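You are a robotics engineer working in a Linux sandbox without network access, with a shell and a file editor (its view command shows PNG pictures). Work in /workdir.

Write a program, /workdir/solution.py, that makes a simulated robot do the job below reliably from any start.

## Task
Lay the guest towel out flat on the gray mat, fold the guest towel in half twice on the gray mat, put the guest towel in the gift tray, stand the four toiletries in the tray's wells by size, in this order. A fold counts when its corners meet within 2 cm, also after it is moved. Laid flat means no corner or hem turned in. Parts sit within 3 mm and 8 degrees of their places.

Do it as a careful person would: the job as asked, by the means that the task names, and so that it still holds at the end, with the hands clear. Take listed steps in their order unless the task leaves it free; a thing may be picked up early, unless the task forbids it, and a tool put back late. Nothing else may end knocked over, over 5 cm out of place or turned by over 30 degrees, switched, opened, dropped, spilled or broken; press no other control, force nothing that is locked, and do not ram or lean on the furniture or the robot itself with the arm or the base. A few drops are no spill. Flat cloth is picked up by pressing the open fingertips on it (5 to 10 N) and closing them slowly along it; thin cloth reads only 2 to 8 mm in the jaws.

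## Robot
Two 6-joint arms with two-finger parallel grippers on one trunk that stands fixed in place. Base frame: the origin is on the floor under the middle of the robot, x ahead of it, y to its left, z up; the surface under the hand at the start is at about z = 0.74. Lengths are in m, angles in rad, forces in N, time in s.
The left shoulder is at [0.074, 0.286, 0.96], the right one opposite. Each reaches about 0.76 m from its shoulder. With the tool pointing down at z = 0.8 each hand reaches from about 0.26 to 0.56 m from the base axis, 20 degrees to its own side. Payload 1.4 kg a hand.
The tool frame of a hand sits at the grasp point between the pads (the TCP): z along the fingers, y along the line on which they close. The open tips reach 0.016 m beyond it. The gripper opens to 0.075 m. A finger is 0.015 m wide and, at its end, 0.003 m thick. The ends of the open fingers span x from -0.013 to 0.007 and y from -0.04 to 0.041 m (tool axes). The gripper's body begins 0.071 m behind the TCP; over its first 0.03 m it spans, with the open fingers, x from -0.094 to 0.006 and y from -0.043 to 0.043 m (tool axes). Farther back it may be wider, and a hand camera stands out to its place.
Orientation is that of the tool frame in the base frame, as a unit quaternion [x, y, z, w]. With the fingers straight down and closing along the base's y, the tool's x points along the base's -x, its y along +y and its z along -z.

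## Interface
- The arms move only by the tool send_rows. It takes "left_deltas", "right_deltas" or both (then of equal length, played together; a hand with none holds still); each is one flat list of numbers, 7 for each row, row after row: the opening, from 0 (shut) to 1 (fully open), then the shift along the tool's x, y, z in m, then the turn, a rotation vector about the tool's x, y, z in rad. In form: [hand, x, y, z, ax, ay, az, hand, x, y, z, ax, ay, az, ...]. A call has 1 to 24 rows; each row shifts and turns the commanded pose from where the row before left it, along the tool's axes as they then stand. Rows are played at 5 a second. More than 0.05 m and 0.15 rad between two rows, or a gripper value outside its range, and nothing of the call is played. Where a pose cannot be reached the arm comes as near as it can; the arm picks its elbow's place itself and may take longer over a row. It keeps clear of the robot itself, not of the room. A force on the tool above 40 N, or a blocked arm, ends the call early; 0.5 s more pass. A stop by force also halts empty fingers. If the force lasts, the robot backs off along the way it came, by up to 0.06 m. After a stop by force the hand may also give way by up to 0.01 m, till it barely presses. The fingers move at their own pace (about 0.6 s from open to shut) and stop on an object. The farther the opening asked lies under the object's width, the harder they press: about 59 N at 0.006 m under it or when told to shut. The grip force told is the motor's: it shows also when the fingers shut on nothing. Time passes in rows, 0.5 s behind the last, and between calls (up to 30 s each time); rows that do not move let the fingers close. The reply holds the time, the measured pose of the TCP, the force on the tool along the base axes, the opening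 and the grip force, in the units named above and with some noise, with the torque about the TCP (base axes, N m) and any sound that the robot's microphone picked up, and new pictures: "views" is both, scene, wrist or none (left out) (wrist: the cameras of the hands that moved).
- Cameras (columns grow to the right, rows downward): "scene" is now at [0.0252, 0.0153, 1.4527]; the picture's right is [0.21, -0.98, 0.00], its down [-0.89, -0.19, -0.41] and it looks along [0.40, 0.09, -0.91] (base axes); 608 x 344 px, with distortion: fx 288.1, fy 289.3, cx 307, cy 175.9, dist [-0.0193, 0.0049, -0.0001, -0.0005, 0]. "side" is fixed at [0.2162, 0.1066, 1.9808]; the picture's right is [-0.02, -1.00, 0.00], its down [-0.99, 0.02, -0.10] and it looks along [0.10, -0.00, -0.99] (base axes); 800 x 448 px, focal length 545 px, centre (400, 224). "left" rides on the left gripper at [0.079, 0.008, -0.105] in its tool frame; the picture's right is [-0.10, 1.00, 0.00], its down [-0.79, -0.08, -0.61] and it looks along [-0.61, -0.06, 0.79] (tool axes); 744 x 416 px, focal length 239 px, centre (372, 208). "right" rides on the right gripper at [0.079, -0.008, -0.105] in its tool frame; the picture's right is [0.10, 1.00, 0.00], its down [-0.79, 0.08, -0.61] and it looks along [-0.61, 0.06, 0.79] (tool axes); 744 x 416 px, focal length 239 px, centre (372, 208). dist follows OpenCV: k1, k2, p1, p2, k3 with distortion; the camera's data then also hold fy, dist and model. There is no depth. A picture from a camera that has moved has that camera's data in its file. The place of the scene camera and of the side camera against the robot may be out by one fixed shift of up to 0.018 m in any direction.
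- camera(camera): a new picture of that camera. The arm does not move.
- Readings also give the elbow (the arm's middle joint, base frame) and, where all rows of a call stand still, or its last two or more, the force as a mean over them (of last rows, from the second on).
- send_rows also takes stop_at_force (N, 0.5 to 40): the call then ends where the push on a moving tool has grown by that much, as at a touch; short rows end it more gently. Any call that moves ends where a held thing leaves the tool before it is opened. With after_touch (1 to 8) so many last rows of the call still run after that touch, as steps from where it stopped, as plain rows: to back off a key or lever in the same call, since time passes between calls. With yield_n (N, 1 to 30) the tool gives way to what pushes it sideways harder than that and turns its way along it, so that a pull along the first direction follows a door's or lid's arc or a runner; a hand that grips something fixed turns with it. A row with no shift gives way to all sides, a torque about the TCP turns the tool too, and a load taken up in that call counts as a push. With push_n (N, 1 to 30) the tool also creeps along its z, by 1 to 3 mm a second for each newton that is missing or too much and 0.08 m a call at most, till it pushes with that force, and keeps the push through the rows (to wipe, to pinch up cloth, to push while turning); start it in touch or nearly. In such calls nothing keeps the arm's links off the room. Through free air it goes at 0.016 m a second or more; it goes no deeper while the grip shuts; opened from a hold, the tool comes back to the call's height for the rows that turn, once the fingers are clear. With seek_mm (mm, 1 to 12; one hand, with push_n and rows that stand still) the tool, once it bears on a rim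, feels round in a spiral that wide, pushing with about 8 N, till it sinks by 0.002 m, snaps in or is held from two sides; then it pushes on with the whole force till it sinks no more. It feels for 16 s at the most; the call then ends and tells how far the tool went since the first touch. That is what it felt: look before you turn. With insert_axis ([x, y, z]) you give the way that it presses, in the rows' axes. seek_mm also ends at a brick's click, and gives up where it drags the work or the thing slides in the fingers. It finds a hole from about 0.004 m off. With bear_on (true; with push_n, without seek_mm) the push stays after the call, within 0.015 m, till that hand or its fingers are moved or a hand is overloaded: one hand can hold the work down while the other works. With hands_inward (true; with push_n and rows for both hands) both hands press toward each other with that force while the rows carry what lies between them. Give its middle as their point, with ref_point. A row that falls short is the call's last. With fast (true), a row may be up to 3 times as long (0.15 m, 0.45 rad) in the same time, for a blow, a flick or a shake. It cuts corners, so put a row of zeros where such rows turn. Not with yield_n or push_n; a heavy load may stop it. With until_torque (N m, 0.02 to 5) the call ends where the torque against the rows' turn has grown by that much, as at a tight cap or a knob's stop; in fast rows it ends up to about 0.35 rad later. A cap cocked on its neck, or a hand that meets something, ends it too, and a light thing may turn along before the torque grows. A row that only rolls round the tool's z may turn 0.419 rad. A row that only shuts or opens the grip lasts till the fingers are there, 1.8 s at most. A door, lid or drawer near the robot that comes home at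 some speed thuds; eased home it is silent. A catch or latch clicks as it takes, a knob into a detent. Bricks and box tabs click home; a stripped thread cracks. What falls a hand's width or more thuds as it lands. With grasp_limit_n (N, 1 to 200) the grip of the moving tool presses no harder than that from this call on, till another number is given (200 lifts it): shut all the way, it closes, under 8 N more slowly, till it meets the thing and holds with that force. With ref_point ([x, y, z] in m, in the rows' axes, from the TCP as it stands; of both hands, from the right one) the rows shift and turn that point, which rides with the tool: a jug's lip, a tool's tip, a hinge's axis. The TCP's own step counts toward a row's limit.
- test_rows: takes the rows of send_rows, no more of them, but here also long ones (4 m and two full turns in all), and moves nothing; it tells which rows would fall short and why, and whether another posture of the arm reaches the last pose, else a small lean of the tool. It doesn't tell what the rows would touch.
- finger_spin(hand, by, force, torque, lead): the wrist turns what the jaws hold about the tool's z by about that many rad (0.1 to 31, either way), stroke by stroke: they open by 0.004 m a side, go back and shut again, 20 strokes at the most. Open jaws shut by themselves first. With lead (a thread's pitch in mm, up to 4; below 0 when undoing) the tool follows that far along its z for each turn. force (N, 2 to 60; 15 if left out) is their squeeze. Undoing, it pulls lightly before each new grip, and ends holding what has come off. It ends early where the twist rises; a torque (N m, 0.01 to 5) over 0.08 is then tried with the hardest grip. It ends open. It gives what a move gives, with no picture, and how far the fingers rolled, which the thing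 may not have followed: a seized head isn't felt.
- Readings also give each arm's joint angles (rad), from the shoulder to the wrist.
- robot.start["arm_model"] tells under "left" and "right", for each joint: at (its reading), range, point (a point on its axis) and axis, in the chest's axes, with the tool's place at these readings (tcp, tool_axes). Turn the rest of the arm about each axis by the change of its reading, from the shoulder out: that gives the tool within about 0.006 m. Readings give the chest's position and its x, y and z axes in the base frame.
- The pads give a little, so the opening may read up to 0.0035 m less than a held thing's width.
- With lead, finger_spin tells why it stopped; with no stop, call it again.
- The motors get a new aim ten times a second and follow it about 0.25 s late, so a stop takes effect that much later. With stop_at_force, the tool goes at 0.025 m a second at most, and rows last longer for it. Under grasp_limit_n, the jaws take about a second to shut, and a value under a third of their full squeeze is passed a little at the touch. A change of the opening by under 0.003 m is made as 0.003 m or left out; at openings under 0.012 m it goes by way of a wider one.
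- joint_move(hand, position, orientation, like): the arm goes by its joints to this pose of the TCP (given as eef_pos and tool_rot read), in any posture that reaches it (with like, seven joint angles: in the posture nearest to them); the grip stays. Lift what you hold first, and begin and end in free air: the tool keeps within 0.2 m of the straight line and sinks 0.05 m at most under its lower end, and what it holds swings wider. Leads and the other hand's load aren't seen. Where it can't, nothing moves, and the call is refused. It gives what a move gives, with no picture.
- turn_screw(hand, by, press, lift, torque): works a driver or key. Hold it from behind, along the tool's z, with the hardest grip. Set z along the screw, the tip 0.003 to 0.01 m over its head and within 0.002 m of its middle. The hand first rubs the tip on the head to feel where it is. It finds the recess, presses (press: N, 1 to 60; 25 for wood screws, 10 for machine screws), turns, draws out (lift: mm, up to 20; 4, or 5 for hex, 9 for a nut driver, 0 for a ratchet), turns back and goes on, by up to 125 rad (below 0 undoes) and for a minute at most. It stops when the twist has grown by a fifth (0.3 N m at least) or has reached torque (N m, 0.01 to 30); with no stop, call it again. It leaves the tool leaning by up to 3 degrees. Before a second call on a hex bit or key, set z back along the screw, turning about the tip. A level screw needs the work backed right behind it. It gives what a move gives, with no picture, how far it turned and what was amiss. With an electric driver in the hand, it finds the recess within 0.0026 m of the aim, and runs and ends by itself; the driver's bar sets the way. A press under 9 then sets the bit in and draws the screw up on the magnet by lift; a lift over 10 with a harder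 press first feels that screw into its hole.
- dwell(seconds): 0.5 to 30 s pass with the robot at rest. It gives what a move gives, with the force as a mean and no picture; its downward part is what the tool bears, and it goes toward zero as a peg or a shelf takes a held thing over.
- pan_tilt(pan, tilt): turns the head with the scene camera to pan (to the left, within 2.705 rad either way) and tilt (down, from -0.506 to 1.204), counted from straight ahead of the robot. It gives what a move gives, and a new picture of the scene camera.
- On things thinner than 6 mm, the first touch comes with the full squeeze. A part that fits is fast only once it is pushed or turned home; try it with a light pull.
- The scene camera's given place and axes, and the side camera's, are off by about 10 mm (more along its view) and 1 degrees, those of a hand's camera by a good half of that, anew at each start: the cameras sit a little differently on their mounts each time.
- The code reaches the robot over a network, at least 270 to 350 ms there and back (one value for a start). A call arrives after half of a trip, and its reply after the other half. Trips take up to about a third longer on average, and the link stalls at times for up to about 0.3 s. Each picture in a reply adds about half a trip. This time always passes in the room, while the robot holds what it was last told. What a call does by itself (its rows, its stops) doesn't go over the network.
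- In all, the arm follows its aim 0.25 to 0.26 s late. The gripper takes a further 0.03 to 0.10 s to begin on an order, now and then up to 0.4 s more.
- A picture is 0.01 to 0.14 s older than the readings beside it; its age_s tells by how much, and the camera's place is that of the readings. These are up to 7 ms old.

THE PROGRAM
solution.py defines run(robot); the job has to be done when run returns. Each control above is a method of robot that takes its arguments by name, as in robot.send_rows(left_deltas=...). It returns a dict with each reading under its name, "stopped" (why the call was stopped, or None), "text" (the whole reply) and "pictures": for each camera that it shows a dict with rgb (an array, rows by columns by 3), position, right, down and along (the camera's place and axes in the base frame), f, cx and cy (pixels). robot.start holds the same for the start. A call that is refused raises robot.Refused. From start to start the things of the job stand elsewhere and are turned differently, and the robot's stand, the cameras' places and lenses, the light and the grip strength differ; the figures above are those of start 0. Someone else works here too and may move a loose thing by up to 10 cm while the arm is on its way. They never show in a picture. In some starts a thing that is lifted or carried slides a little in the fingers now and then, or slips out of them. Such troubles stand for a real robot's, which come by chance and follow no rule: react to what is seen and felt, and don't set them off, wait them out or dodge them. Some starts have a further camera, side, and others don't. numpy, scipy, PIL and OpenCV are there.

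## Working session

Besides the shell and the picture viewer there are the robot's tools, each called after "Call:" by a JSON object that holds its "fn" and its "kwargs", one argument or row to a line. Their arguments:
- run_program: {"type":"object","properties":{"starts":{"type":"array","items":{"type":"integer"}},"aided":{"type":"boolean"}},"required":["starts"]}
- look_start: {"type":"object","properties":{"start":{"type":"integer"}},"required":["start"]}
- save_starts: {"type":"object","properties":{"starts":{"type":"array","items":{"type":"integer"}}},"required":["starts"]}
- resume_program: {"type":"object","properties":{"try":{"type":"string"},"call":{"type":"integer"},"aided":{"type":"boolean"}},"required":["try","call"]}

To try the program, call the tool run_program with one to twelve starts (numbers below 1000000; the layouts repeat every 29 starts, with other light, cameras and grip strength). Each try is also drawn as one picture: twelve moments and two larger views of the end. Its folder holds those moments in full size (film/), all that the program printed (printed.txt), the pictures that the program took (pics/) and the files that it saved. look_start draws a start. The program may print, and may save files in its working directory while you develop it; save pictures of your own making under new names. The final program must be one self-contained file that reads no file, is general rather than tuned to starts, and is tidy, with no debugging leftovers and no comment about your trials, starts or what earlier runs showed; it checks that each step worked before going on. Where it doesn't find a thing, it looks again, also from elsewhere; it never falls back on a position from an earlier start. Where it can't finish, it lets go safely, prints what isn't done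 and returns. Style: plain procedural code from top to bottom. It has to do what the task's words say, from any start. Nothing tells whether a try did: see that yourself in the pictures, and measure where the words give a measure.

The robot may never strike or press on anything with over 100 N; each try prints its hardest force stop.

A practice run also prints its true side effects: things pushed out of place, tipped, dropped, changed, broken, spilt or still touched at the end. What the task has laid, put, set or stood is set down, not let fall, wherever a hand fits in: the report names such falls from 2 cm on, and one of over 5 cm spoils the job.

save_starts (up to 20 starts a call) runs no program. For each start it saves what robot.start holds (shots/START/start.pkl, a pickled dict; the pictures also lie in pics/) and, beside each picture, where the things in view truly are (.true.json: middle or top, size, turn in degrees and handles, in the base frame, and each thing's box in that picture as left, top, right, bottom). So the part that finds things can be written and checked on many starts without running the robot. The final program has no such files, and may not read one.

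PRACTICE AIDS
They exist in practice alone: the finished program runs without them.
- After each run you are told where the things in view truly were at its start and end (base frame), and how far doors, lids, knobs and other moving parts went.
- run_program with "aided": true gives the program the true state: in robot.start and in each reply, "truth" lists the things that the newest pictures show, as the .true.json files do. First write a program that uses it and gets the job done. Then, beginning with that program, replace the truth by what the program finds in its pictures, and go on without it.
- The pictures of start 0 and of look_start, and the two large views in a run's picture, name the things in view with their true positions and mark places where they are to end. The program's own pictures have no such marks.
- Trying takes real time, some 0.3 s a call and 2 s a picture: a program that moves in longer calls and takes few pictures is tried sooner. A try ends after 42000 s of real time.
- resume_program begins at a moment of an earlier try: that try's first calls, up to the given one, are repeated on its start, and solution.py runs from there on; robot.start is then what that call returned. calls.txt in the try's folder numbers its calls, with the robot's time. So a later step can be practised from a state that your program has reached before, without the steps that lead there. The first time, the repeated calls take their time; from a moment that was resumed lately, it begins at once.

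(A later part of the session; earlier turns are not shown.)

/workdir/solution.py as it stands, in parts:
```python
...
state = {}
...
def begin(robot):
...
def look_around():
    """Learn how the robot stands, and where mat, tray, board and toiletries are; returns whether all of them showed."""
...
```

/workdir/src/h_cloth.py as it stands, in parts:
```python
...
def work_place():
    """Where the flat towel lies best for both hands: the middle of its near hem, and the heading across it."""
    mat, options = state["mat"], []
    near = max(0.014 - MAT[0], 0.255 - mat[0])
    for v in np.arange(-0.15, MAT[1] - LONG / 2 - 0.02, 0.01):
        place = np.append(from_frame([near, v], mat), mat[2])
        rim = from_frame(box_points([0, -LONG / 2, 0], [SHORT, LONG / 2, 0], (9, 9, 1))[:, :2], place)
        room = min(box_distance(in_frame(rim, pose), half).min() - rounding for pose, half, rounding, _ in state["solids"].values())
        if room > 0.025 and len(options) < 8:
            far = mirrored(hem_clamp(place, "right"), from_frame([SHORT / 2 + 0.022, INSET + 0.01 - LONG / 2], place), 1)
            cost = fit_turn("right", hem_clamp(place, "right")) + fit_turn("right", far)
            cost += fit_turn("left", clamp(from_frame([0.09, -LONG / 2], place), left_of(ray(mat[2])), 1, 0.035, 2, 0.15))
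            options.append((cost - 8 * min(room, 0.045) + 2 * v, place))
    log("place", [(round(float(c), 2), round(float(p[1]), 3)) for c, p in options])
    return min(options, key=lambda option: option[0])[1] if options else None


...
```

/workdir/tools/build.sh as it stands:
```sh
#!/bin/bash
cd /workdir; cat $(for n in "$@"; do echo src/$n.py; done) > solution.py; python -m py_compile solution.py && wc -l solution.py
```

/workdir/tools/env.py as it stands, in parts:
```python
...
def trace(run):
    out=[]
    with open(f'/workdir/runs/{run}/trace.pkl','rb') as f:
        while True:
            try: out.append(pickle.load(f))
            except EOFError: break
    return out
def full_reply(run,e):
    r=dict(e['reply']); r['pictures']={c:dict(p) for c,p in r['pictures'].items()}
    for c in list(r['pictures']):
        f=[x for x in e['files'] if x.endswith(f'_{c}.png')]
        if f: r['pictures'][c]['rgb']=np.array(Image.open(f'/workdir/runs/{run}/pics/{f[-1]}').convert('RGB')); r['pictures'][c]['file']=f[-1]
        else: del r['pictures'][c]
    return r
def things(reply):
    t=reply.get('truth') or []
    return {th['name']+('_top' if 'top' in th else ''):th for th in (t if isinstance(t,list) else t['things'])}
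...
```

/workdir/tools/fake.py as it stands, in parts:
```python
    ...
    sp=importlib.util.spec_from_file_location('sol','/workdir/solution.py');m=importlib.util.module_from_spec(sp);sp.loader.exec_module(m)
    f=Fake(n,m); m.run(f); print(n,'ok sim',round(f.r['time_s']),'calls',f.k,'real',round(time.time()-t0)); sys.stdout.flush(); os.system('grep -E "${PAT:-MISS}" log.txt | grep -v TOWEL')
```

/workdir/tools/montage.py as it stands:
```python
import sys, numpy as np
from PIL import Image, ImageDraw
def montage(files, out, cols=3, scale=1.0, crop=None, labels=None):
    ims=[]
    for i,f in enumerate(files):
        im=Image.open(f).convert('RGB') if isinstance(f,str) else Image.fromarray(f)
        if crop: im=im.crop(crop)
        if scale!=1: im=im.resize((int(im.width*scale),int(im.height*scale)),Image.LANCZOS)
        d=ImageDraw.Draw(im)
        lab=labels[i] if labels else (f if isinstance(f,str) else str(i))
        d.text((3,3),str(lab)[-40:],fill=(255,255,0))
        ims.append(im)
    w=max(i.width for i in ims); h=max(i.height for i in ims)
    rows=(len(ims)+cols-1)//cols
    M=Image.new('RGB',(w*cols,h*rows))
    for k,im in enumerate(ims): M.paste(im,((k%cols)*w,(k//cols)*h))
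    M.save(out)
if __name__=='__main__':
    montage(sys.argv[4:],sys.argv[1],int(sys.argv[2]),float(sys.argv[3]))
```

```bash
cd /workdir && sed -i 's/from_frame(\[SHORT \/ 2 + 0.022, INSET + 0.01 - LONG \/ 2\], place), 1)/from_frame([SHORT \/ 2 + 0.022, INSET + 0.01 - LONG \/ 2], place), DEPTH, 1)/' src/h_cloth.py && tools/build.sh a_base b_move c_see d_survey e_tray f_hand g_towel h_cloth i_fold j_things k_wells l_main dev x10 && PAT='MISS|far|end|op ' python tools/fake.py 0 30 60 90
```

```text
2022 solution.py
0 ok sim 286 calls 117 real 8
  #2 t=1.7000000000000002 real=0 send_rows {'left_deltas': 4, 'right_deltas': 4, 'fast': True, 'views': 'wrist'} l [0.4, 0.30000000000000004, 0.98] F[-0.9, 0.9, 0.1] w0.075 g0.0 r [0.36, -0.33, 0.98] F[-0.4, 0.2, 0.2] w0.075 g0.0   []
  #3 t=3.8000000000000003 real=0 send_rows {'left_deltas': 6, 'right_deltas': 6, 'fast': True, 'views': 'wrist'} l [0.33000000000000007, 0.10000000000000006, 0.94] F[-0.9, 0.9, 0.1] w0.075 g0.0 r [0.33, -0.28, 0.94] F[-0.4, 0.2, 0.2] w0.075 g0.0   []
  #4 t=5.9 real=0 send_rows {'left_deltas': 6, 'right_deltas': 6, 'fast': True, 'views': 'wrist'} l [0.24999999999999994, 0.5000000000000001, 0.92] F[-0.9, 0.9, 0.1] w0.075 g0.0 r [0.26, 0.039999999999999994, 0.93] F[-0.4, 0.2, 0.2] w0.075 g0.0   []
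  #5 t=8.600000000000001 real=0 send_rows {'left_deltas': 9, 'right_deltas': 9, 'fast': True, 'views': 'wrist'} l [0.37999999999999995, 0.46000000000000013, 0.94] F[-0.9, 0.9, 0.1] w0.075 g0.0 r [0.38, 0.10000000000000009, 0.94] F[-0.4, 0.2, 0.2] w0.075 g0.0   []
  #6 t=11.100000000000001 real=0 send_rows {'left_deltas': 8, 'right_deltas': 8, 'fast': True} l [0.08999999999999973, 0.5500000000000002, 0.98] F[-0.9, 0.9, 0.1] w0.075 g0.0 r [0.2600000000000001, -0.4800000000000005, 0.98] F[-0.4, 0.2, 0.2] w0.075 g0.0   []
  #9 t=14.600000000000001 real=4 send_rows {'left_deltas': 13, 'fast': True, 'views': 'wrist'} l [0.3186973298647466, 0.2816647223067829, 0.8163091277489491] F[-0.9, 0.9, 0.1] w0.075 g0.0   []
  #10 t=16.1 real=4 send_rows {'left_deltas': 3} l [0.3201298602558415, 0.28715846932840217, 0.7651791986372505] F[-0.9, 0.9, 0.1] w0.03816 g0.0   []
  #11 t=18.8 real=4 send_rows {'push_n': 6.5, 'left_deltas': 9} l [0.32048259453308753, 0.2868821226767908, 0.7604292755432217] F[-0.9, 0.9, 0.1] w0.03816 g0.0   []
  #12 t=21.1 real=4 send_rows {'left_deltas': 7} l [0.32807540761992815, 0.28096626499047406, 0.7600908628145828] F[-0.9, 0.9, 0.1] w0.014159999999999978 g0.0   []
  #13 t=22.8 real=4 send_rows {'left_deltas': 4, 'views': 'wrist'} l [0.33003360723950065, 0.2794402139856375, 0.7614088484124969] F[-0.9, 0.9, 0.1] w0.005 g0.0   []
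  #14 t=27.900000000000002 real=4 send_rows {'left_deltas': 21} l [0.3684521543567435, 0.1022019913277138, 0.7804179027622166] F[-0.9, 0.9, 0.1] w0.005 g0.0   []
  #15 t=29.400000000000002 real=4 send_rows {'left_deltas': 3} l [0.37032515038414676, 0.09365044784085856, 0.7714774069751567] F[-0.9, 0.9, 0.1] w0.005 g0.0   []
  #16 t=34.300000000000004 real=4 send_rows {'left_deltas': 20} l [0.3731816402035021, 0.0788420901899377, 0.8295347566677598] F[-0.9, 0.9, 0.1] w0.03816 g0.0   []
  #17 t=37.6 real=4 send_rows {'left_deltas': 12, 'fast': True} l [0.09003835186081828, 0.5481889668969526, 0.9776461605731316] F[-0.9, 0.9, 0.1] w0.075 g0.0   []
  #19 t=41.300000000000004 real=4 send_rows {'right_deltas': 14, 'fast': True, 'views': 'wrist'} r [0.32071340203684306, 0.09114611950017014, 0.8177066323026868] F[-0.4, 0.2, 0.2] w0.075 g0.0   []
  #20 t=42.800000000000004 real=4 send_rows {'right_deltas': 3} r [0.32053359283881544, 0.09433042971680858, 0.7666956760368765] F[-0.4, 0.2, 0.2] w0.03816 g0.0   []
  #21 t=45.50000000000001 real=4 send_rows {'push_n': 6.5, 'right_deltas': 9} r [0.32113858921952504, 0.09432818183459434, 0.7604260233846085] F[-0.4, 0.2, 0.2] w0.03816 g0.0   []
  #22 t=47.800000000000004 real=4 send_rows {'right_deltas': 7} r [0.33067855663206885, 0.09427907987483689, 0.7591112204742599] F[-0.4, 0.2, 0.2] w0.014159999999999978 g0.0   []
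  #23 t=49.50000000000001 real=4 send_rows {'right_deltas': 4, 'views': 'wrist'} r [0.3331414106015788, 0.09426934924305161, 0.7604917993205178] F[-0.4, 0.2, 0.2] w0.005 g0.0   []
  #24 t=52.20000000000001 real=4 send_rows {'left_deltas': 9, 'fast': True, 'views': 'wrist'} l [0.3220839450037167, 0.3776044689635653, 0.8163092179339487] F[-0.9, 0.9, 0.1] w0.075 g0.0   []
  #25 t=53.70000000000001 real=5 send_rows {'left_deltas': 3} l [0.322521669993506, 0.3810739514121, 0.7651670726099989] F[-0.9, 0.9, 0.1] w0.03816 g0.0   []
  #26 t=56.40000000000001 real=5 send_rows {'push_n': 6.5, 'left_deltas': 9} l [0.32296894708901586, 0.3810877241497344, 0.7604291111205206] F[-0.9, 0.9, 0.1] w0.03816 g0.0   []
  #27 t=58.70000000000001 real=5 send_rows {'left_deltas': 7} l [0.33262091967107266, 0.3813904457648009, 0.7597829293665546] F[-0.9, 0.9, 0.1] w0.014159999999999978 g0.0   []
  #28 t=60.40000000000001 real=5 send_rows {'left_deltas': 4, 'views': 'wrist'} l [0.3351107227996132, 0.3814689718791679, 0.761096804945411] F[-0.9, 0.9, 0.1] w0.005 g0.0   []
  #29 t=63.90000000000001 real=5 send_rows {'right_deltas': 13, 'left_deltas': 13} l [0.3521299454515254, 0.41081145964233295, 1.0448734641865591] F[-0.9, 0.9, 0.1] w0.005 g0.0 r [0.34645955752012597, 0.08687586913194195, 1.0439942245987068] F[-0.4, 0.2, 0.2] w0.005 g0.0   []
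  #30 t=66.4 real=5 send_rows {'left_deltas': 8, 'right_deltas': 8} l [0.5654342794016981, 0.41604507696496357, 1.0274137981778924] F[-0.9, 0.9, 0.1] w0.005 g0.0 r [0.5626331596696363, 0.07806615921799198, 1.0225262364642898] F[-0.4, 0.2, 0.2] w0.005 g0.0   []
  #31 t=67.9 real=5 send_rows {'left_deltas': 3, 'right_deltas': 3} l [0.5654342794016981, 0.41604507696496357, 1.0274137981778924] F[-0.9, 0.9, 0.1] w0.005 g0.0 r [0.5626331596696363, 0.07806615921799198, 1.0225262364642898] F[-0.4, 0.2, 0.2] w0.005 g0.0   []
  #32 t=71.80000000000001 real=5 send_rows {'left_deltas': 15, 'right_deltas': 15} l [0.30163615739569666, 0.4165208280504714, 0.7852360528858147] F[-0.9, 0.9, 0.1] w0.005 g0.0 r [0.3005493193144174, 0.07992507620028698, 0.7871236688207023] F[-0.4, 0.2, 0.2] w0.005 g0.0   []
  #33 t=73.50000000000001 real=5 send_rows {'left_deltas': 4, 'right_deltas': 4} l [0.27929916759524936, 0.4163820001817066, 0.7704611150841021] F[-0.9, 0.9, 0.1] w0.005 g0.0 r [0.278261928733739, 0.07992809758506676, 0.7730141168959557] F[-0.4, 0.2, 0.2] w0.005 g0.0   []
  #34 t=78.40000000000002 real=5 send_rows {'left_deltas': 20, 'right_deltas': 20} l [0.26413657172620586, 0.4163927187140324, 0.8283325284065688] F[-0.9, 0.9, 0.1] w0.03816 g0.0 r [0.2632901882870923, 0.08029574912195311, 0.830878573602437] F[-0.4, 0.2, 0.2] w0.03816 g0.0   []
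  #35 t=81.70000000000002 real=5 send_rows {'left_deltas': 12, 'right_deltas': 12, 'fast': True} l [0.09003835186081831, 0.5481889668969523, 0.9776461605731317] F[-0.9, 0.9, 0.1] w0.075 g0.0 r [0.2602032474982235, -0.4814200143536821, 0.9798785700963492] F[-0.4, 0.2, 0.2] w0.075 g0.0   []
  #37 t=85.40000000000002 real=5 send_rows {'right_deltas': 14, 'fast': True, 'views': 'wrist'} r [0.2587533073079184, 0.0795063088254247, 0.8185414327513302] F[-0.4, 0.2, 0.2] w0.075 g0.0   []
  #38 t=86.90000000000002 real=5 send_rows {'right_deltas': 3} r [0.2586056827253184, 0.08218151633610626, 0.7675434351488158] F[-0.4, 0.2, 0.2] w0.03816 g0.0   []
  #39 t=89.60000000000002 real=6 send_rows {'push_n': 6.5, 'right_deltas': 9} r [0.25930710323276096, 0.08289940560864927, 0.7603466389154347] F[-0.4, 0.2, 0.2] w0.03816 g0.0   []
  #40 t=91.90000000000002 real=6 send_rows {'right_deltas': 7} r [0.2688606892710227, 0.08196412444470227, 0.7590253769439321] F[-0.4, 0.2, 0.2] w0.014159999999999978 g0.0   []
  #41 t=93.60000000000002 real=6 send_rows {'right_deltas': 4, 'views': 'wrist'} r [0.2713290298564818, 0.08193192585346823, 0.7604020418497842] F[-0.4, 0.2, 0.2] w0.005 g0.0   []
  #42 t=96.30000000000003 real=6 send_rows {'left_deltas': 9, 'fast': True, 'views': 'wrist'} l [0.2626921605264493, 0.41825545997692143, 0.8161398625304946] F[-0.9, 0.9, 0.1] w0.075 g0.0   []
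  #43 t=97.80000000000003 real=6 send_rows {'left_deltas': 3} l [0.2620972482570113, 0.42167125626695096, 0.7649951818847944] F[-0.9, 0.9, 0.1] w0.03816 g0.0   []
  #44 t=100.50000000000003 real=6 send_rows {'push_n': 6.5, 'left_deltas': 9} l [0.26252612536214864, 0.4216663374997475, 0.7604298535879881] F[-0.9, 0.9, 0.1] w0.03816 g0.0   []
  #45 t=102.80000000000003 real=6 send_rows {'left_deltas': 7} l [0.27215895185341904, 0.42161110693229625, 0.7605642993617572] F[-0.9, 0.9, 0.1] w0.014159999999999978 g0.0   []
  #46 t=104.50000000000003 real=6 send_rows {'left_deltas': 4, 'views': 'wrist'} l [0.2746439037131549, 0.4215965762822493, 0.7618816140110494] F[-0.9, 0.9, 0.1] w0.005 g0.0   []
  #47 t=108.00000000000003 real=6 send_rows {'right_deltas': 13, 'left_deltas': 13, 'views': 'wrist'} l [0.32734567759354055, 0.4211122174101744, 0.8294139485953558] F[-0.9, 0.9, 0.1] w0.005 g0.0 r [0.322913202951882, 0.08192659057508747, 0.83033039569201] F[-0.4, 0.2, 0.2] w0.005 g0.0   []
[108] far right [0.4147 0.0622] None None 0.04 0.09500000000127713
[108] far left [0.4178 0.4416] None None 0.04 0.09499999999959213
  #48 t=109.50000000000003 real=6 send_rows {'right_deltas': 3, 'left_deltas': 3, 'views': 'wrist'} l [0.3504957424807891, 0.42396008531179113, 0.8001712371444745] F[-0.9, 0.9, 0.1] w0.005 g0.0 r [0.34452024072066384, 0.07855720784114156, 0.8011856569172219] F[-0.4, 0.2, 0.2] w0.005 g0.0   []
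[110] far right [0.4147 0.0622] [0.4086 0.065 ] 0.1350081133189082 0.04 0.07200000000065478
[110] far left [0.4178 0.4416] [0.409  0.4415] 0.13488945889317028 0.04 0.07199999999955144
  #49 t=111.40000000000003 real=6 send_rows {'right_deltas': 5, 'left_deltas': 5} l [0.37724765222818873, 0.42358809819353055, 0.774764254777248] F[-0.9, 0.9, 0.1] w0.005 g0.0 r [0.37604358548033245, 0.08089588335231415, 0.7753711090419405] F[-0.4, 0.2, 0.2] w0.005 g0.0   []
  #50 t=112.70000000000003 real=6 send_rows {'right_deltas': 2, 'left_deltas': 2} l [0.3791499777153809, 0.4236047073308502, 0.7746029970542667] F[-0.9, 0.9, 0.1] w0.005 g0.0 r [0.3778763604477498, 0.08086170491893745, 0.7759562143970563] F[-0.4, 0.2, 0.2] w0.005 g0.0   []
  #51 t=114.20000000000003 real=6 send_rows {'right_deltas': 3, 'left_deltas': 3, 'views': 'wrist'} l [0.3791576535565701, 0.423609005472611, 0.7605678796250158] F[-0.9, 0.9, 0.1] w0.005 g0.0 r [0.3778176505150432, 0.0807811347600819, 0.7619602284244217] F[-0.4, 0.2, 0.2] w0.005 g0.0   []
  #52 t=117.10000000000004 real=6 send_rows {'right_deltas': 10, 'left_deltas': 10, 'views': 'wrist'} l [0.4018678296400086, 0.423433732780846, 0.7635115209067698] F[-0.9, 0.9, 0.1] w0.05316 g0.0 r [0.40045665546453696, 0.08058767179274069, 0.7645869903715178] F[-0.4, 0.2, 0.2] w0.05316 g0.0   []
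  #53 t=120.00000000000004 real=6 send_rows {'right_deltas': 10, 'left_deltas': 10, 'views': 'wrist'} l [0.4368061809305849, 0.4230564902857506, 0.8340273123247515] F[-0.9, 0.9, 0.1] w0.05316 g0.0 r [0.4332224626053049, 0.08062846646635463, 0.8341271752799791] F[-0.4, 0.2, 0.2] w0.05316 g0.0   []
  #54 t=122.10000000000004 real=6 send_rows {'left_deltas': 6, 'right_deltas': 6} l [0.39564738536994176, 0.42555376350643476, 0.7743426167323053] F[-0.9, 0.9, 0.1] w0.005 g0.0 r [0.39422400507110517, 0.07323110512450591, 0.7747315968106073] F[-0.4, 0.2, 0.2] w0.005 g0.0   []
  #55 t=124.80000000000004 real=6 send_rows {'push_n': 6.5, 'left_deltas': 9} l [0.39566538025693304, 0.425568913815219, 0.7604999768980093] F[-0.9, 0.9, 0.1] w0.005 g0.0   []
  #56 t=127.50000000000004 real=6 send_rows {'push_n': 6.5, 'right_deltas': 9} r [0.39425995960920585, 0.07465654557905609, 0.760421161295357] F[-0.4, 0.2, 0.2] w0.005 g0.0   []
  #57 t=129.20000000000005 real=6 send_rows {'left_deltas': 4, 'right_deltas': 4, 'views': 'wrist'} l [0.39553668342172366, 0.4255039826493808, 0.8206212613579356] F[-0.9, 0.9, 0.1] w0.04000000000000001 g0.0 r [0.39323391005533864, 0.07499479838935788, 0.8204714868744153] F[-0.4, 0.2, 0.2] w0.04000000000000001 g0.0   []
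  #58 t=132.50000000000006 real=6 send_rows {'left_deltas': 12, 'right_deltas': 12, 'fast': True} l [0.09003835186081838, 0.548188966896952, 0.9776461605731316] F[-0.9, 0.9, 0.1] w0.075 g0.0 r [0.2602032474982245, -0.4814200143536821, 0.9798785700963492] F[-0.4, 0.2, 0.2] w0.075 g0.0   []
  #60 t=136.00000000000006 real=6 send_rows {'left_deltas': 13, 'fast': True, 'views': 'wrist'} l [0.3703881256786551, 0.2574014435792339, 0.8186525787009863] F[-0.9, 0.9, 0.1] w0.075 g0.0   []
  #61 t=137.50000000000006 real=6 send_rows {'left_deltas': 3} l [0.36997551174541915, 0.26338993462688576, 0.7695471448114162] F[-0.9, 0.9, 0.1] w0.04932 g0.0   []
  #62 t=140.20000000000005 real=6 send_rows {'push_n': 6.5, 'left_deltas': 9} l [0.369985175486392, 0.26475215489714915, 0.7603281316811255] F[-0.9, 0.9, 0.1] w0.04932 g0.0   []
  #63 t=142.90000000000003 real=6 send_rows {'left_deltas': 9} l [0.3699183699370416, 0.27694882091567835, 0.7582106228320544] F[-0.9, 0.9, 0.1] w0.017319999999999974 g0.0   []
  #64 t=144.60000000000002 real=6 send_rows {'left_deltas': 4, 'views': 'wrist'} l [0.36990419521005397, 0.27924762294671074, 0.759900627733559] F[-0.9, 0.9, 0.1] w0.005 g0.0   []
  #65 t=148.10000000000002 real=6 send_rows {'left_deltas': 13, 'views': 'wrist'} l [0.369734448150354, 0.3507678318665544, 0.8093233221493572] F[-0.9, 0.9, 0.1] w0.005 g0.0   []
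[148] end [0.41   0.4354] [0.4114 0.4384]
  #66 t=149.8 real=7 send_rows {'left_deltas': 4, 'views': 'wrist'} l [0.37470660643385917, 0.39178150630425923, 0.8069272815384867] F[-0.9, 0.9, 0.1] w0.005 g0.0   []
  #67 t=151.5 real=7 send_rows {'left_deltas': 4} l [0.3748686144403485, 0.38467645194878497, 0.7821762858100784] F[-0.9, 0.9, 0.1] w0.005 g0.0   []
  #68 t=153.0 real=7 send_rows {'left_deltas': 3, 'views': 'wrist'} l [0.3748912482986812, 0.38468054251935335, 0.7681488170319954] F[-0.9, 0.9, 0.1] w0.005 g0.0   []
  #69 t=155.9 real=7 send_rows {'left_deltas': 10, 'views': 'wrist'} l [0.3748836756282738, 0.4110823847769699, 0.7713962251555276] F[-0.9, 0.9, 0.1] w0.06432 g0.0   []
  #70 t=159.20000000000002 real=7 send_rows {'left_deltas': 12, 'views': 'wrist'} l [0.3746852475610444, 0.46108090123586776, 0.8417041128936531] F[-0.9, 0.9, 0.1] w0.06432 g0.0   []
  #71 t=161.3 real=7 send_rows {'left_deltas': 6} l [0.2681469892209633, 0.4253248175135027, 0.7805355400721121] F[-0.9, 0.9, 0.1] w0.005 g0.0   []
  #72 t=164.0 real=7 send_rows {'push_n': 6.5, 'left_deltas': 9} l [0.2681401780989198, 0.4253301927520996, 0.760499998499646] F[-0.9, 0.9, 0.1] w0.005 g0.0   []
  #73 t=165.7 real=7 send_rows {'left_deltas': 4, 'views': 'wrist'} l [0.26820632242910875, 0.4253630967607427, 0.8206422532753754] F[-0.9, 0.9, 0.1] w0.04000000000000001 g0.0   []
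  #74 t=168.79999999999998 real=7 send_rows {'left_deltas': 11, 'fast': True} l [0.09003835186081816, 0.5481889668969525, 0.9776461605731316] F[-0.9, 0.9, 0.1] w0.075 g0.0   []
[169] op v
  #76 t=171.89999999999998 real=7 send_rows {'left_deltas': 11, 'fast': True} l [0.4304025151183127, 0.43053812218397475, 0.7959852684318269] F[-0.9, 0.9, 0.1] w0.024 g0.0   []
  #77 t=173.39999999999998 real=7 send_rows {'left_deltas': 3} l [0.4305280043863404, 0.43058864565762994, 0.763936633239112] F[-0.9, 0.9, 0.1] w0.024 g0.0   []
  #78 t=176.09999999999997 real=7 send_rows {'push_n': 6.5, 'left_deltas': 9} l [0.43053632175621687, 0.430593445169805, 0.7604999375400041] F[-0.9, 0.9, 0.1] w0.024 g0.0   []
< truncated lines 80-422 >
...wrist'} l [0.32769624892027044, 0.4997841830715005, 0.8298214608269359] F[-1.1, -0.6, 0.5] w0.005 g0.1 r [0.3227366009667695, 0.1601929969969736, 0.8284677878294071] F[-1.4, 0.3, -0.4] w0.005 g0.1   []
[108] far right [0.4162 0.1451] None None 0.04 0.09499999999349788
[108] far left [0.4174 0.5209] None None 0.04 0.09499999999958707
  #48 t=109.90000000000003 real=4 send_rows {'right_deltas': 3, 'left_deltas': 3, 'views': 'wrist'} l [0.3508315646171696, 0.502665920587283, 0.8005693039536687] F[-1.1, -0.6, 0.5] w0.005 g0.1 r [0.3466913551876308, 0.1560476925630125, 0.7983764156617428] F[-1.4, 0.3, -0.4] w0.005 g0.1   []
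[110] far right [0.4162 0.1451] [0.41  0.148] 0.13650204425147505 0.04 0.07199999999250732
[110] far left [0.4174 0.5209] [0.4086 0.5223] 0.13349312611932007 0.04 0.0719999999997138
  #49 t=111.80000000000004 real=4 send_rows {'right_deltas': 5, 'left_deltas': 5} l [0.3774457963208939, 0.5039154684340951, 0.7752178960925152] F[-1.1, -0.6, 0.5] w0.005 g0.1 r [0.3760588819774291, 0.1598709925072311, 0.7734325194940919] F[-1.4, 0.3, -0.4] w0.005 g0.1   []
  #50 t=113.10000000000004 real=4 send_rows {'right_deltas': 2, 'left_deltas': 2} l [0.3793296482134178, 0.5039288948927023, 0.7750789823298139] F[-1.1, -0.6, 0.5] w0.005 g0.1 r [0.37923537357045894, 0.1598716925787582, 0.7751990526323929] F[-1.4, 0.3, -0.4] w0.005 g0.1   []
  #51 t=114.60000000000004 real=4 send_rows {'right_deltas': 3, 'left_deltas': 3, 'views': 'wrist'} l [0.37934702775935475, 0.5039432725056862, 0.7610563207651905] F[-1.1, -0.6, 0.5] w0.005 g0.1 r [0.3791735513546927, 0.15977950361095392, 0.7611936083777247] F[-1.4, 0.3, -0.4] w0.005 g0.1   []
  #52 t=117.50000000000004 real=4 send_rows {'right_deltas': 10, 'left_deltas': 10, 'views': 'wrist'} l [0.40203402188584153, 0.5037851265701866, 0.7639645226217355] F[-1.1, -0.6, 0.5] w0.05316 g0.1 r [0.4017897673988501, 0.15964045551466535, 0.7638267168833943] F[-1.4, 0.3, -0.4] w0.05316 g0.1   []
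  #53 t=120.40000000000005 real=4 send_rows {'right_deltas': 10, 'left_deltas': 10, 'views': 'wrist'} l [0.43694696665925303, 0.5033949515886029, 0.8343646801090487] F[-1.1, -0.6, 0.5] w0.05316 g0.1 r [0.43486122521670156, 0.158685336777208, 0.8331535935532195] F[-1.4, 0.3, -0.4] w0.05316 g0.1   []
  #54 t=122.70000000000005 real=4 send_rows {'left_deltas': 7, 'right_deltas': 7} l [0.26563742892806236, 0.5055590529054824, 0.7739608643201075] F[-1.1, -0.6, 0.5] w0.005 g0.1 r [0.26415076665011494, 0.14855076980782653, 0.7728975740252658] F[-1.4, 0.3, -0.4] w0.005 g0.1   []
  #55 t=125.40000000000005 real=4 send_rows {'push_n': 6.5, 'left_deltas': 9} l [0.26562582217369657, 0.5055712688043571, 0.760499987463483] F[-1.1, -0.6, 0.5] w0.005 g0.1   []
  #56 t=128.10000000000005 real=4 send_rows {'push_n': 6.5, 'insert_axis': [0.4168708024292109, 2.2609251347709715e-17, 0.9089657496748845], 'right_deltas': 9} r [0.264235142835512, 0.15489334003301852, 0.7590470378925359] F[-1.4, 0.3, -0.4] w0.005 g0.1   []
  #57 t=129.80000000000004 real=4 send_rows {'left_deltas': 4, 'right_deltas': 4, 'views': 'wrist'} l [0.26563179457097785, 0.5055785018521938, 0.8205967314871065] F[-1.1, -0.6, 0.5] w0.04000000000000001 g0.1 r [0.2644489055180252, 0.15534026684448515, 0.8190964016333705] F[-1.4, 0.3, -0.4] w0.04000000000000001 g0.1   []
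  #58 t=133.30000000000004 real=5 send_rows {'left_deltas': 13, 'right_deltas': 13, 'fast': True} l [0.0907166284417327, 0.5484471734501601, 0.9777658820088848] F[-1.1, -0.6, 0.5] w0.075 g0.1 r [0.26110702185992307, -0.4826593602312807, 0.9791811550283427] F[-1.4, 0.3, -0.4] w0.075 g0.1   []
  #60 t=136.80000000000004 real=5 send_rows {'left_deltas': 13, 'fast': True, 'views': 'wrist'} l [0.35044776681328144, 0.337387554194319, 0.8185684272586728] F[-1.1, -0.6, 0.5] w0.075 g0.1   []
  #61 t=138.30000000000004 real=5 send_rows {'left_deltas': 3} l [0.35198615382999277, 0.34388480201171695, 0.7695077416594498] F[-1.1, -0.6, 0.5] w0.04932 g0.1   []
  #62 t=141.00000000000003 real=5 send_rows {'push_n': 6.5, 'left_deltas': 9} l [0.3520061118020314, 0.3452514978160108, 0.7603256207002919] F[-1.1, -0.6, 0.5] w0.04932 g0.1   []
  #63 t=143.70000000000002 real=5 send_rows {'left_deltas': 9} l [0.3521499693087346, 0.3574536937625518, 0.7585522338871805] F[-1.1, -0.6, 0.5] w0.017319999999999974 g0.1   []
  #64 t=145.4 real=5 send_rows {'left_deltas': 4, 'views': 'wrist'} l [0.35217549943184556, 0.35975087817916346, 0.7602363453993841] F[-1.1, -0.6, 0.5] w0.005 g0.1   []
  #65 t=148.9 real=5 send_rows {'left_deltas': 13, 'views': 'wrist'} l [0.35296967328666357, 0.43085529986029386, 0.809542890987659] F[-1.1, -0.6, 0.5] w0.005 g0.1   []
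[149] end [0.412  0.5156] [0.4108 0.5184]
  #66 t=150.6 real=5 send_rows {'left_deltas': 4, 'views': 'wrist'} l [0.3538010754070772, 0.47183517207797093, 0.8071527495982246] F[-1.1, -0.6, 0.5] w0.005 g0.1   []
  #67 t=152.29999999999998 real=5 send_rows {'left_deltas': 4} l [0.3538714967366085, 0.4647983054029832, 0.7823268643181391] F[-1.1, -0.6, 0.5] w0.005 g0.1   []
  #68 t=153.79999999999998 real=5 send_rows {'left_deltas': 3, 'views': 'wrist'} l [0.35388441731503395, 0.4648038279611971, 0.7683054904913624] F[-1.1, -0.6, 0.5] w0.005 g0.1   []
  #69 t=156.7 real=5 send_rows {'left_deltas': 10, 'views': 'wrist'} l [0.354249540533177, 0.4912003349080136, 0.7715958394843839] F[-1.1, -0.6, 0.5] w0.06432 g0.1   []
  #70 t=160.0 real=5 send_rows {'left_deltas': 12, 'views': 'wrist'} l [0.3547897186794527, 0.5411676780796036, 0.8419474645688786] F[-1.1, -0.6, 0.5] w0.06432 g0.1   []
  #71 t=162.1 real=5 send_rows {'left_deltas': 6} l [0.268459586569917, 0.5053817713132454, 0.7810535234943625] F[-1.1, -0.6, 0.5] w0.005 g0.1   []
  #72 t=164.79999999999998 real=5 send_rows {'push_n': 6.5, 'left_deltas': 9} l [0.2684473235384609, 0.5054047125615259, 0.7604999871855048] F[-1.1, -0.6, 0.5] w0.005 g0.1   []
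  #73 t=166.49999999999997 real=5 send_rows {'left_deltas': 4, 'views': 'wrist'} l [0.26845264190167406, 0.505409026465102, 0.8205965510524718] F[-1.1, -0.6, 0.5] w0.04000000000000001 g0.1   []
  #74 t=169.59999999999997 real=5 send_rows {'left_deltas': 11, 'fast': True} l [0.09071662844173269, 0.5484471734501601, 0.9777658820088849] F[-1.1, -0.6, 0.5] w0.075 g0.1   []
[170] op b5
  #76 t=172.29999999999995 real=5 send_rows {'left_deltas': 9, 'fast': True, 'views': 'wrist'} l [0.34741236543512655, 0.4581061736824685, 0.8296537264489028] F[-1.1, -0.6, 0.5] w0.075 g0.1   []
  #77 t=173.79999999999995 real=5 send_rows {'left_deltas': 3} l [0.34746402372754026, 0.4606383142202986, 0.7845927423690744] F[-1.1, -0.6, 0.5] w0.075 g0.1   []
  #78 t=176.49999999999994 real=5 send_rows {'push_n': 8.0, 'left_deltas': 9} l [0.3474613355962312, 0.46067313805585713, 0.7604999831868319] F[-1.1, -0.6, 0.5] w0.075 g0.1   []
  #79 t=179.19999999999993 real=5 send_rows {'push_n': 8.0, 'left_deltas': 9, 'views': 'wrist'} l [0.3474613355962312, 0.46067313805585713, 0.7604999831868319] F[-1.1, -0.6, 0.5] w0.005 g0.1   []
  #80 t=181.69999999999993 real=5 send_rows {'left_deltas': 8, 'views': 'both'} l [0.34733890760998276, 0.46054937200933743, 0.8753318822244127] F[-1.1, -0.6, 0.5] w0.005 g0.1   []
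  #81 t=183.79999999999993 real=5 send_rows {'left_deltas': 6} l [0.3474570444676259, 0.46063335282273776, 0.795209650790491] F[-1.1, -0.6, 0.5] w0.005 g0.1   []
  #82 t=185.09999999999994 real=5 send_rows {'left_deltas': 2} l [0.34746567115865507, 0.46063948534170396, 0.7815880167054] F[-1.1, -0.6, 0.5] w0.005 g0.1   []
  #83 t=186.59999999999994 real=5 send_rows {'left_deltas': 3, 'views': 'wrist'} l [0.34747157069277396, 0.46064367918663796, 0.7675664558301623] F[-1.1, -0.6, 0.5] w0.005 g0.1   []
  #84 t=189.29999999999993 real=5 send_rows {'push_n': 6.5, 'left_deltas': 9} l [0.3474700712278705, 0.46065338765646974, 0.7604999845394839] F[-1.1, -0.6, 0.5] w0.005 g0.1   []
  #85 t=191.99999999999991 real=5 send_rows {'push_n': 6.5, 'left_deltas': 9, 'views': 'wrist'} l [0.3474700712278705, 0.46065338765646974, 0.7604999845394839] F[-1.1, -0.6, 0.5] w0.075 g0.1   []
  #86 t=194.29999999999993 real=5 send_rows {'left_deltas': 7, 'views': 'wrist'} l [0.34740937201535416, 0.46059946355747095, 0.8376776232256687] F[-1.1, -0.6, 0.5] w0.075 g0.1   []
  #87 t=196.59999999999994 real=5 send_rows {'left_deltas': 7, 'fast': True} l [0.09071662844173262, 0.5484471734501598, 0.9777658820088845] F[-1.1, -0.6, 0.5] w0.075 g0.1   []
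[197] op v
  #89 t=199.49999999999994 real=5 send_rows {'left_deltas': 10, 'fast': True} l [0.4308775039236843, 0.5100706300815413, 0.7963181171358641] F[-1.1, -0.6, 0.5] w0.024 g0.1   []
  #90 t=200.99999999999994 real=5 send_rows {'left_deltas': 3} l [0.43099456854408247, 0.5101407802678056, 0.764288894448771] F[-1.1, -0.6, 0.5] w0.024 g0.1   []
  #91 t=203.69999999999993 real=5 send_rows {'push_n': 6.5, 'left_deltas': 9} l [0.4310009645548773, 0.5101501023619508, 0.7604999287783686] F[-1.1, -0.6, 0.5] w0.024 g0.1   []
  #92 t=207.19999999999993 real=5 send_rows {'left_deltas': 13, 'views': 'wrist'} l [0.3938654347157961, 0.4734896085966178, 0.7589643603162868] F[-1.1, -0.6, 0.5] w0.024 g0.1   []
  #93 t=208.89999999999992 real=5 send_rows {'left_deltas': 4} l [0.402268844577489, 0.48185415982129237, 0.8201502759177982] F[-1.1, -0.6, 0.5] w0.024 g0.1   []
  #94 t=211.5999999999999 real=5 send_rows {'left_deltas': 9, 'fast': True} l [0.09071662844173274, 0.5484471734501595, 0.9777658820088846] F[-1.1, -0.6, 0.5] w0.075 g0.1   []
[212] op b7
  #96 t=214.2999999999999 real=6 send_rows {'left_deltas': 9, 'fast': True, 'views': 'wrist'} l [0.34728255629033383, 0.43809610559610745, 0.8295680237193087] F[-1.1, -0.6, 0.5] w0.075 g0.1   []
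  #97 t=215.7999999999999 real=6 send_rows {'left_deltas': 3} l [0.34731644727971445, 0.4391159667481532, 0.7844966989119542] F[-1.1, -0.6, 0.5] w0.075 g0.1   []
  #98 t=218.4999999999999 real=6 send_rows {'push_n': 8.0, 'left_deltas': 9} l [0.347311277518638, 0.4391480243157237, 0.7604999853513688] F[-1.1, -0.6, 0.5] w0.075 g0.1   []
  #99 t=221.19999999999987 real=6 send_rows {'push_n': 8.0, 'left_deltas': 9, 'views': 'wrist'} l [0.347311277518638, 0.4391480243157237, 0.7604999853513688] F[-1.1, -0.6, 0.5] w0.005 g0.1   []
  #100 t=223.69999999999987 real=6 send_rows {'left_deltas': 8, 'views': 'both'} l [0.3472126973524203, 0.43904994275997644, 0.8752424992675188] F[-1.1, -0.6, 0.5] w0.005 g0.1   []
  #101 t=225.79999999999987 real=6 send_rows {'left_deltas': 6} l [0.3473127807209028, 0.43911363343733123, 0.795114225682277] F[-1.1, -0.6, 0.5] w0.005 g0.1   []
  #102 t=227.09999999999988 real=6 send_rows {'left_deltas': 2} l [0.3473171215717733, 0.4391163958515725, 0.7814918137388223] F[-1.1, -0.6, 0.5] w0.005 g0.1   []
  #103 t=228.59999999999988 real=6 send_rows {'left_deltas': 3, 'views': 'wrist'} l [0.34731828815337706, 0.43911713823625864, 0.7674696119285929] F[-1.1, -0.6, 0.5] w0.005 g0.1   []
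  #104 t=231.29999999999987 real=6 send_rows {'push_n': 6.5, 'left_deltas': 9} l [0.3473160141725967, 0.4391259574801859, 0.7604999863388521] F[-1.1, -0.6, 0.5] w0.005 g0.1   []
  #105 t=233.99999999999986 real=6 send_rows {'push_n': 6.5, 'left_deltas': 9, 'views': 'wrist'} l [0.3473160141725967, 0.4391259574801859, 0.7604999863388521] F[-1.1, -0.6, 0.5] w0.075 g0.1   []
  #106 t=236.29999999999987 real=6 send_rows {'left_deltas': 7, 'views': 'wrist'} l [0.3472762200610103, 0.4390903671023176, 0.8375852602571642] F[-1.1, -0.6, 0.5] w0.075 g0.1   []
  #107 t=238.59999999999988 real=6 send_rows {'left_deltas': 7, 'fast': True} l [0.09071662844173252, 0.5484471734501598, 0.9777658820088844] F[-1.1, -0.6, 0.5] w0.075 g0.1   []
[239] op scoop
  #109 t=241.69999999999987 real=6 send_rows {'left_deltas': 11, 'fast': True} l [0.3206692390575026, 0.4924380398003165, 0.8223914252834132] F[-1.1, -0.6, 0.5] w0.075 g0.1   []
  #110 t=243.19999999999987 real=6 send_rows {'left_deltas': 3} l [0.32073145237226103, 0.492483768197078, 0.7773395478062254] F[-1.1, -0.6, 0.5] w0.075 g0.1   []
  #111 t=245.89999999999986 real=6 send_rows {'push_n': 6.5, 'left_deltas': 9} l [0.3207089098098852, 0.4891572285300843, 0.760206666283822] F[-1.1, -0.6, 0.5] w0.075 g0.1   []
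  #112 t=248.59999999999985 real=6 send_rows {'left_deltas': 9, 'views': 'wrist'} l [0.3205378094689553, 0.47213984777948775, 0.7592538047775745] F[-1.1, -0.6, 0.5] w0.036000000000000004 g0.1   []
  #113 t=250.69999999999985 real=6 send_rows {'left_deltas': 6} l [0.3206373897850014, 0.4891055342389342, 0.8202749584411629] F[-1.1, -0.6, 0.5] w0.075 g0.1   []
  #114 t=253.79999999999984 real=6 send_rows {'left_deltas': 11, 'fast': True} l [0.09071662844173266, 0.5484471734501601, 0.9777658820088845] F[-1.1, -0.6, 0.5] w0.075 g0.1   []
[254] op crease
  #116 t=257.29999999999984 real=6 send_rows {'left_deltas': 13, 'fast': True, 'views': 'wrist'} l [0.34159291432816435, 0.3409569644833702, 0.8219711552954206] F[-1.1, -0.6, 0.5] w0.075 g0.1   []
  #117 t=258.79999999999984 real=6 send_rows {'left_deltas': 3} l [0.34614309133006743, 0.35044540473678737, 0.7769368339311549] F[-1.1, -0.6, 0.5] w0.07364 g0.1   []
  #118 t=261.49999999999983 real=6 send_rows {'push_n': 6.5, 'left_deltas': 9} l [0.34616657316905314, 0.3538070619661206, 0.7601871610854899] F[-1.1, -0.6, 0.5] w0.07364 g0.1   []
  #119 t=264.99999999999983 real=6 send_rows {'left_deltas': 13} l [0.3462448928925411, 0.3734570775557748, 0.7573901707137878] F[-1.1, -0.6, 0.5] w0.025639999999999958 g0.1   []
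  #120 t=266.6999999999998 real=6 send_rows {'left_deltas': 4, 'views': 'wrist'} l [0.3462533736238597, 0.37605580997179816, 0.7594460887252682] F[-1.1, -0.6, 0.5] w0.005 g0.1   []
  #121 t=269.5999999999998 real=6 send_rows {'left_deltas': 10, 'views': 'wrist'} l [0.3465887984860636, 0.49946535179953966, 0.9557011065993247] F[-1.1, -0.6, 0.5] w0.005 g0.1   []
  #122 t=271.4999999999998 real=6 send_rows {'left_deltas': 5} l [0.34246141537821473, 0.525696043068194, 0.9235400224541643] F[-1.1, -0.6, 0.5] w0.005 g0.1   []
  #123 t=274.5999999999998 real=6 send_rows {'left_deltas': 11} l [0.3419751111380883, 0.40046925248447635, 0.7967614831897556] F[-1.1, -0.6, 0.5] w0.005 g0.1   []
  #124 t=276.2999999999998 real=6 send_rows {'left_deltas': 4} l [0.3417449831404096, 0.37297204048179894, 0.78251137970845] F[-1.1, -0.6, 0.5] w0.005 g0.1   []
  #125 t=277.7999999999998 real=6 send_rows {'left_deltas': 3, 'views': 'wrist'} l [0.341745459328625, 0.37297217584223785, 0.7684925614058999] F[-1.1, -0.6, 0.5] w0.005 g0.1   []
  #126 t=280.69999999999976 real=7 send_rows {'left_deltas': 10, 'views': 'wrist'} l [0.34158413671849563, 0.34555053005990843, 0.7717521539410328] F[-1.1, -0.6, 0.5] w0.07364 g0.1   []
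  #127 t=282.9999999999998 real=7 send_rows {'left_deltas': 7, 'views': 'wrist'} l [0.34154883686793275, 0.34554346230782296, 0.8418557538990278] F[-1.1, -0.6, 0.5] w0.07364 g0.1   []
  #128 t=286.0999999999998 real=7 send_rows {'left_deltas': 11, 'fast': True} l [0.09071662844173255, 0.5484471734501598, 0.9777658820088838] F[-1.1, -0.6, 0.5] w0.075 g0.1   []
```

```bash
cd /workdir && cat > tmp/la.py <<'E'
# replay look_around offline from a recorded run
import sys; sys.path.insert(0,'/workdir/tools')
from env import *
import importlib.util
sp=importlib.util.spec_from_file_location('sol','/workdir/solution.py');m=importlib.util.module_from_spec(sp);sp.loader.exec_module(m)
os.makedirs('/workdir/tmp/la',exist_ok=True); os.chdir('/workdir/tmp/la')
for run in sys.argv[1:]:
    tr=trace(run)
    class R:
        start=full_reply(run,tr[0]); k=0; known={}
        def __getattr__(s,name):
            def call(**kw):
                if name=='camera' and tr[s.k+1]['call']!='camera': return full_reply(run,tr[s.k])
                s.k+=1; assert tr[s.k]['call']==name,(name,tr[s.k]['call']); r=full_reply(run,tr[s.k]); s.known.update(things(r)); return r
            return call
    m.begin(R()); print(run,m.look_around(),m.state['tray'],m.state['solids'].get('board'),list(m.state['things']))
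E
python tmp/la.py 023_start129 023_start141
```

```text
023_start129 True [ 0.3992 -0.0638  4.718 ] (array([ 0.3561, -0.062 ,  0.0116]), array([0.165, 0.135]), 0.0, 0.75) ['pot', 'tube', 'balm', 'vial']
023_start141 True [0.4552 0.027  3.5636] (array([ 0.3588, -0.0644, -0.0067]), array([0.165, 0.135]), 0.0, 0.75) ['pot', 'tube', 'balm', 'vial']
```

```bash
cd /workdir && sed -i 's/| grep -v TOWEL/| grep -v TOWEL | grep -v "^  #" | head -20/' tools/fake.py && python tools/fake.py 0 30 60 90 200 2>&1 | cut -c1-200 | head -30
```

```text
0 ok sim 286 calls 117 real 8
30 ok sim 286 calls 117 real 8
60 ok sim 273 calls 111 real 9
90 ok sim 286 calls 117 real 9
200 ok sim 273 calls 111 real 7
```

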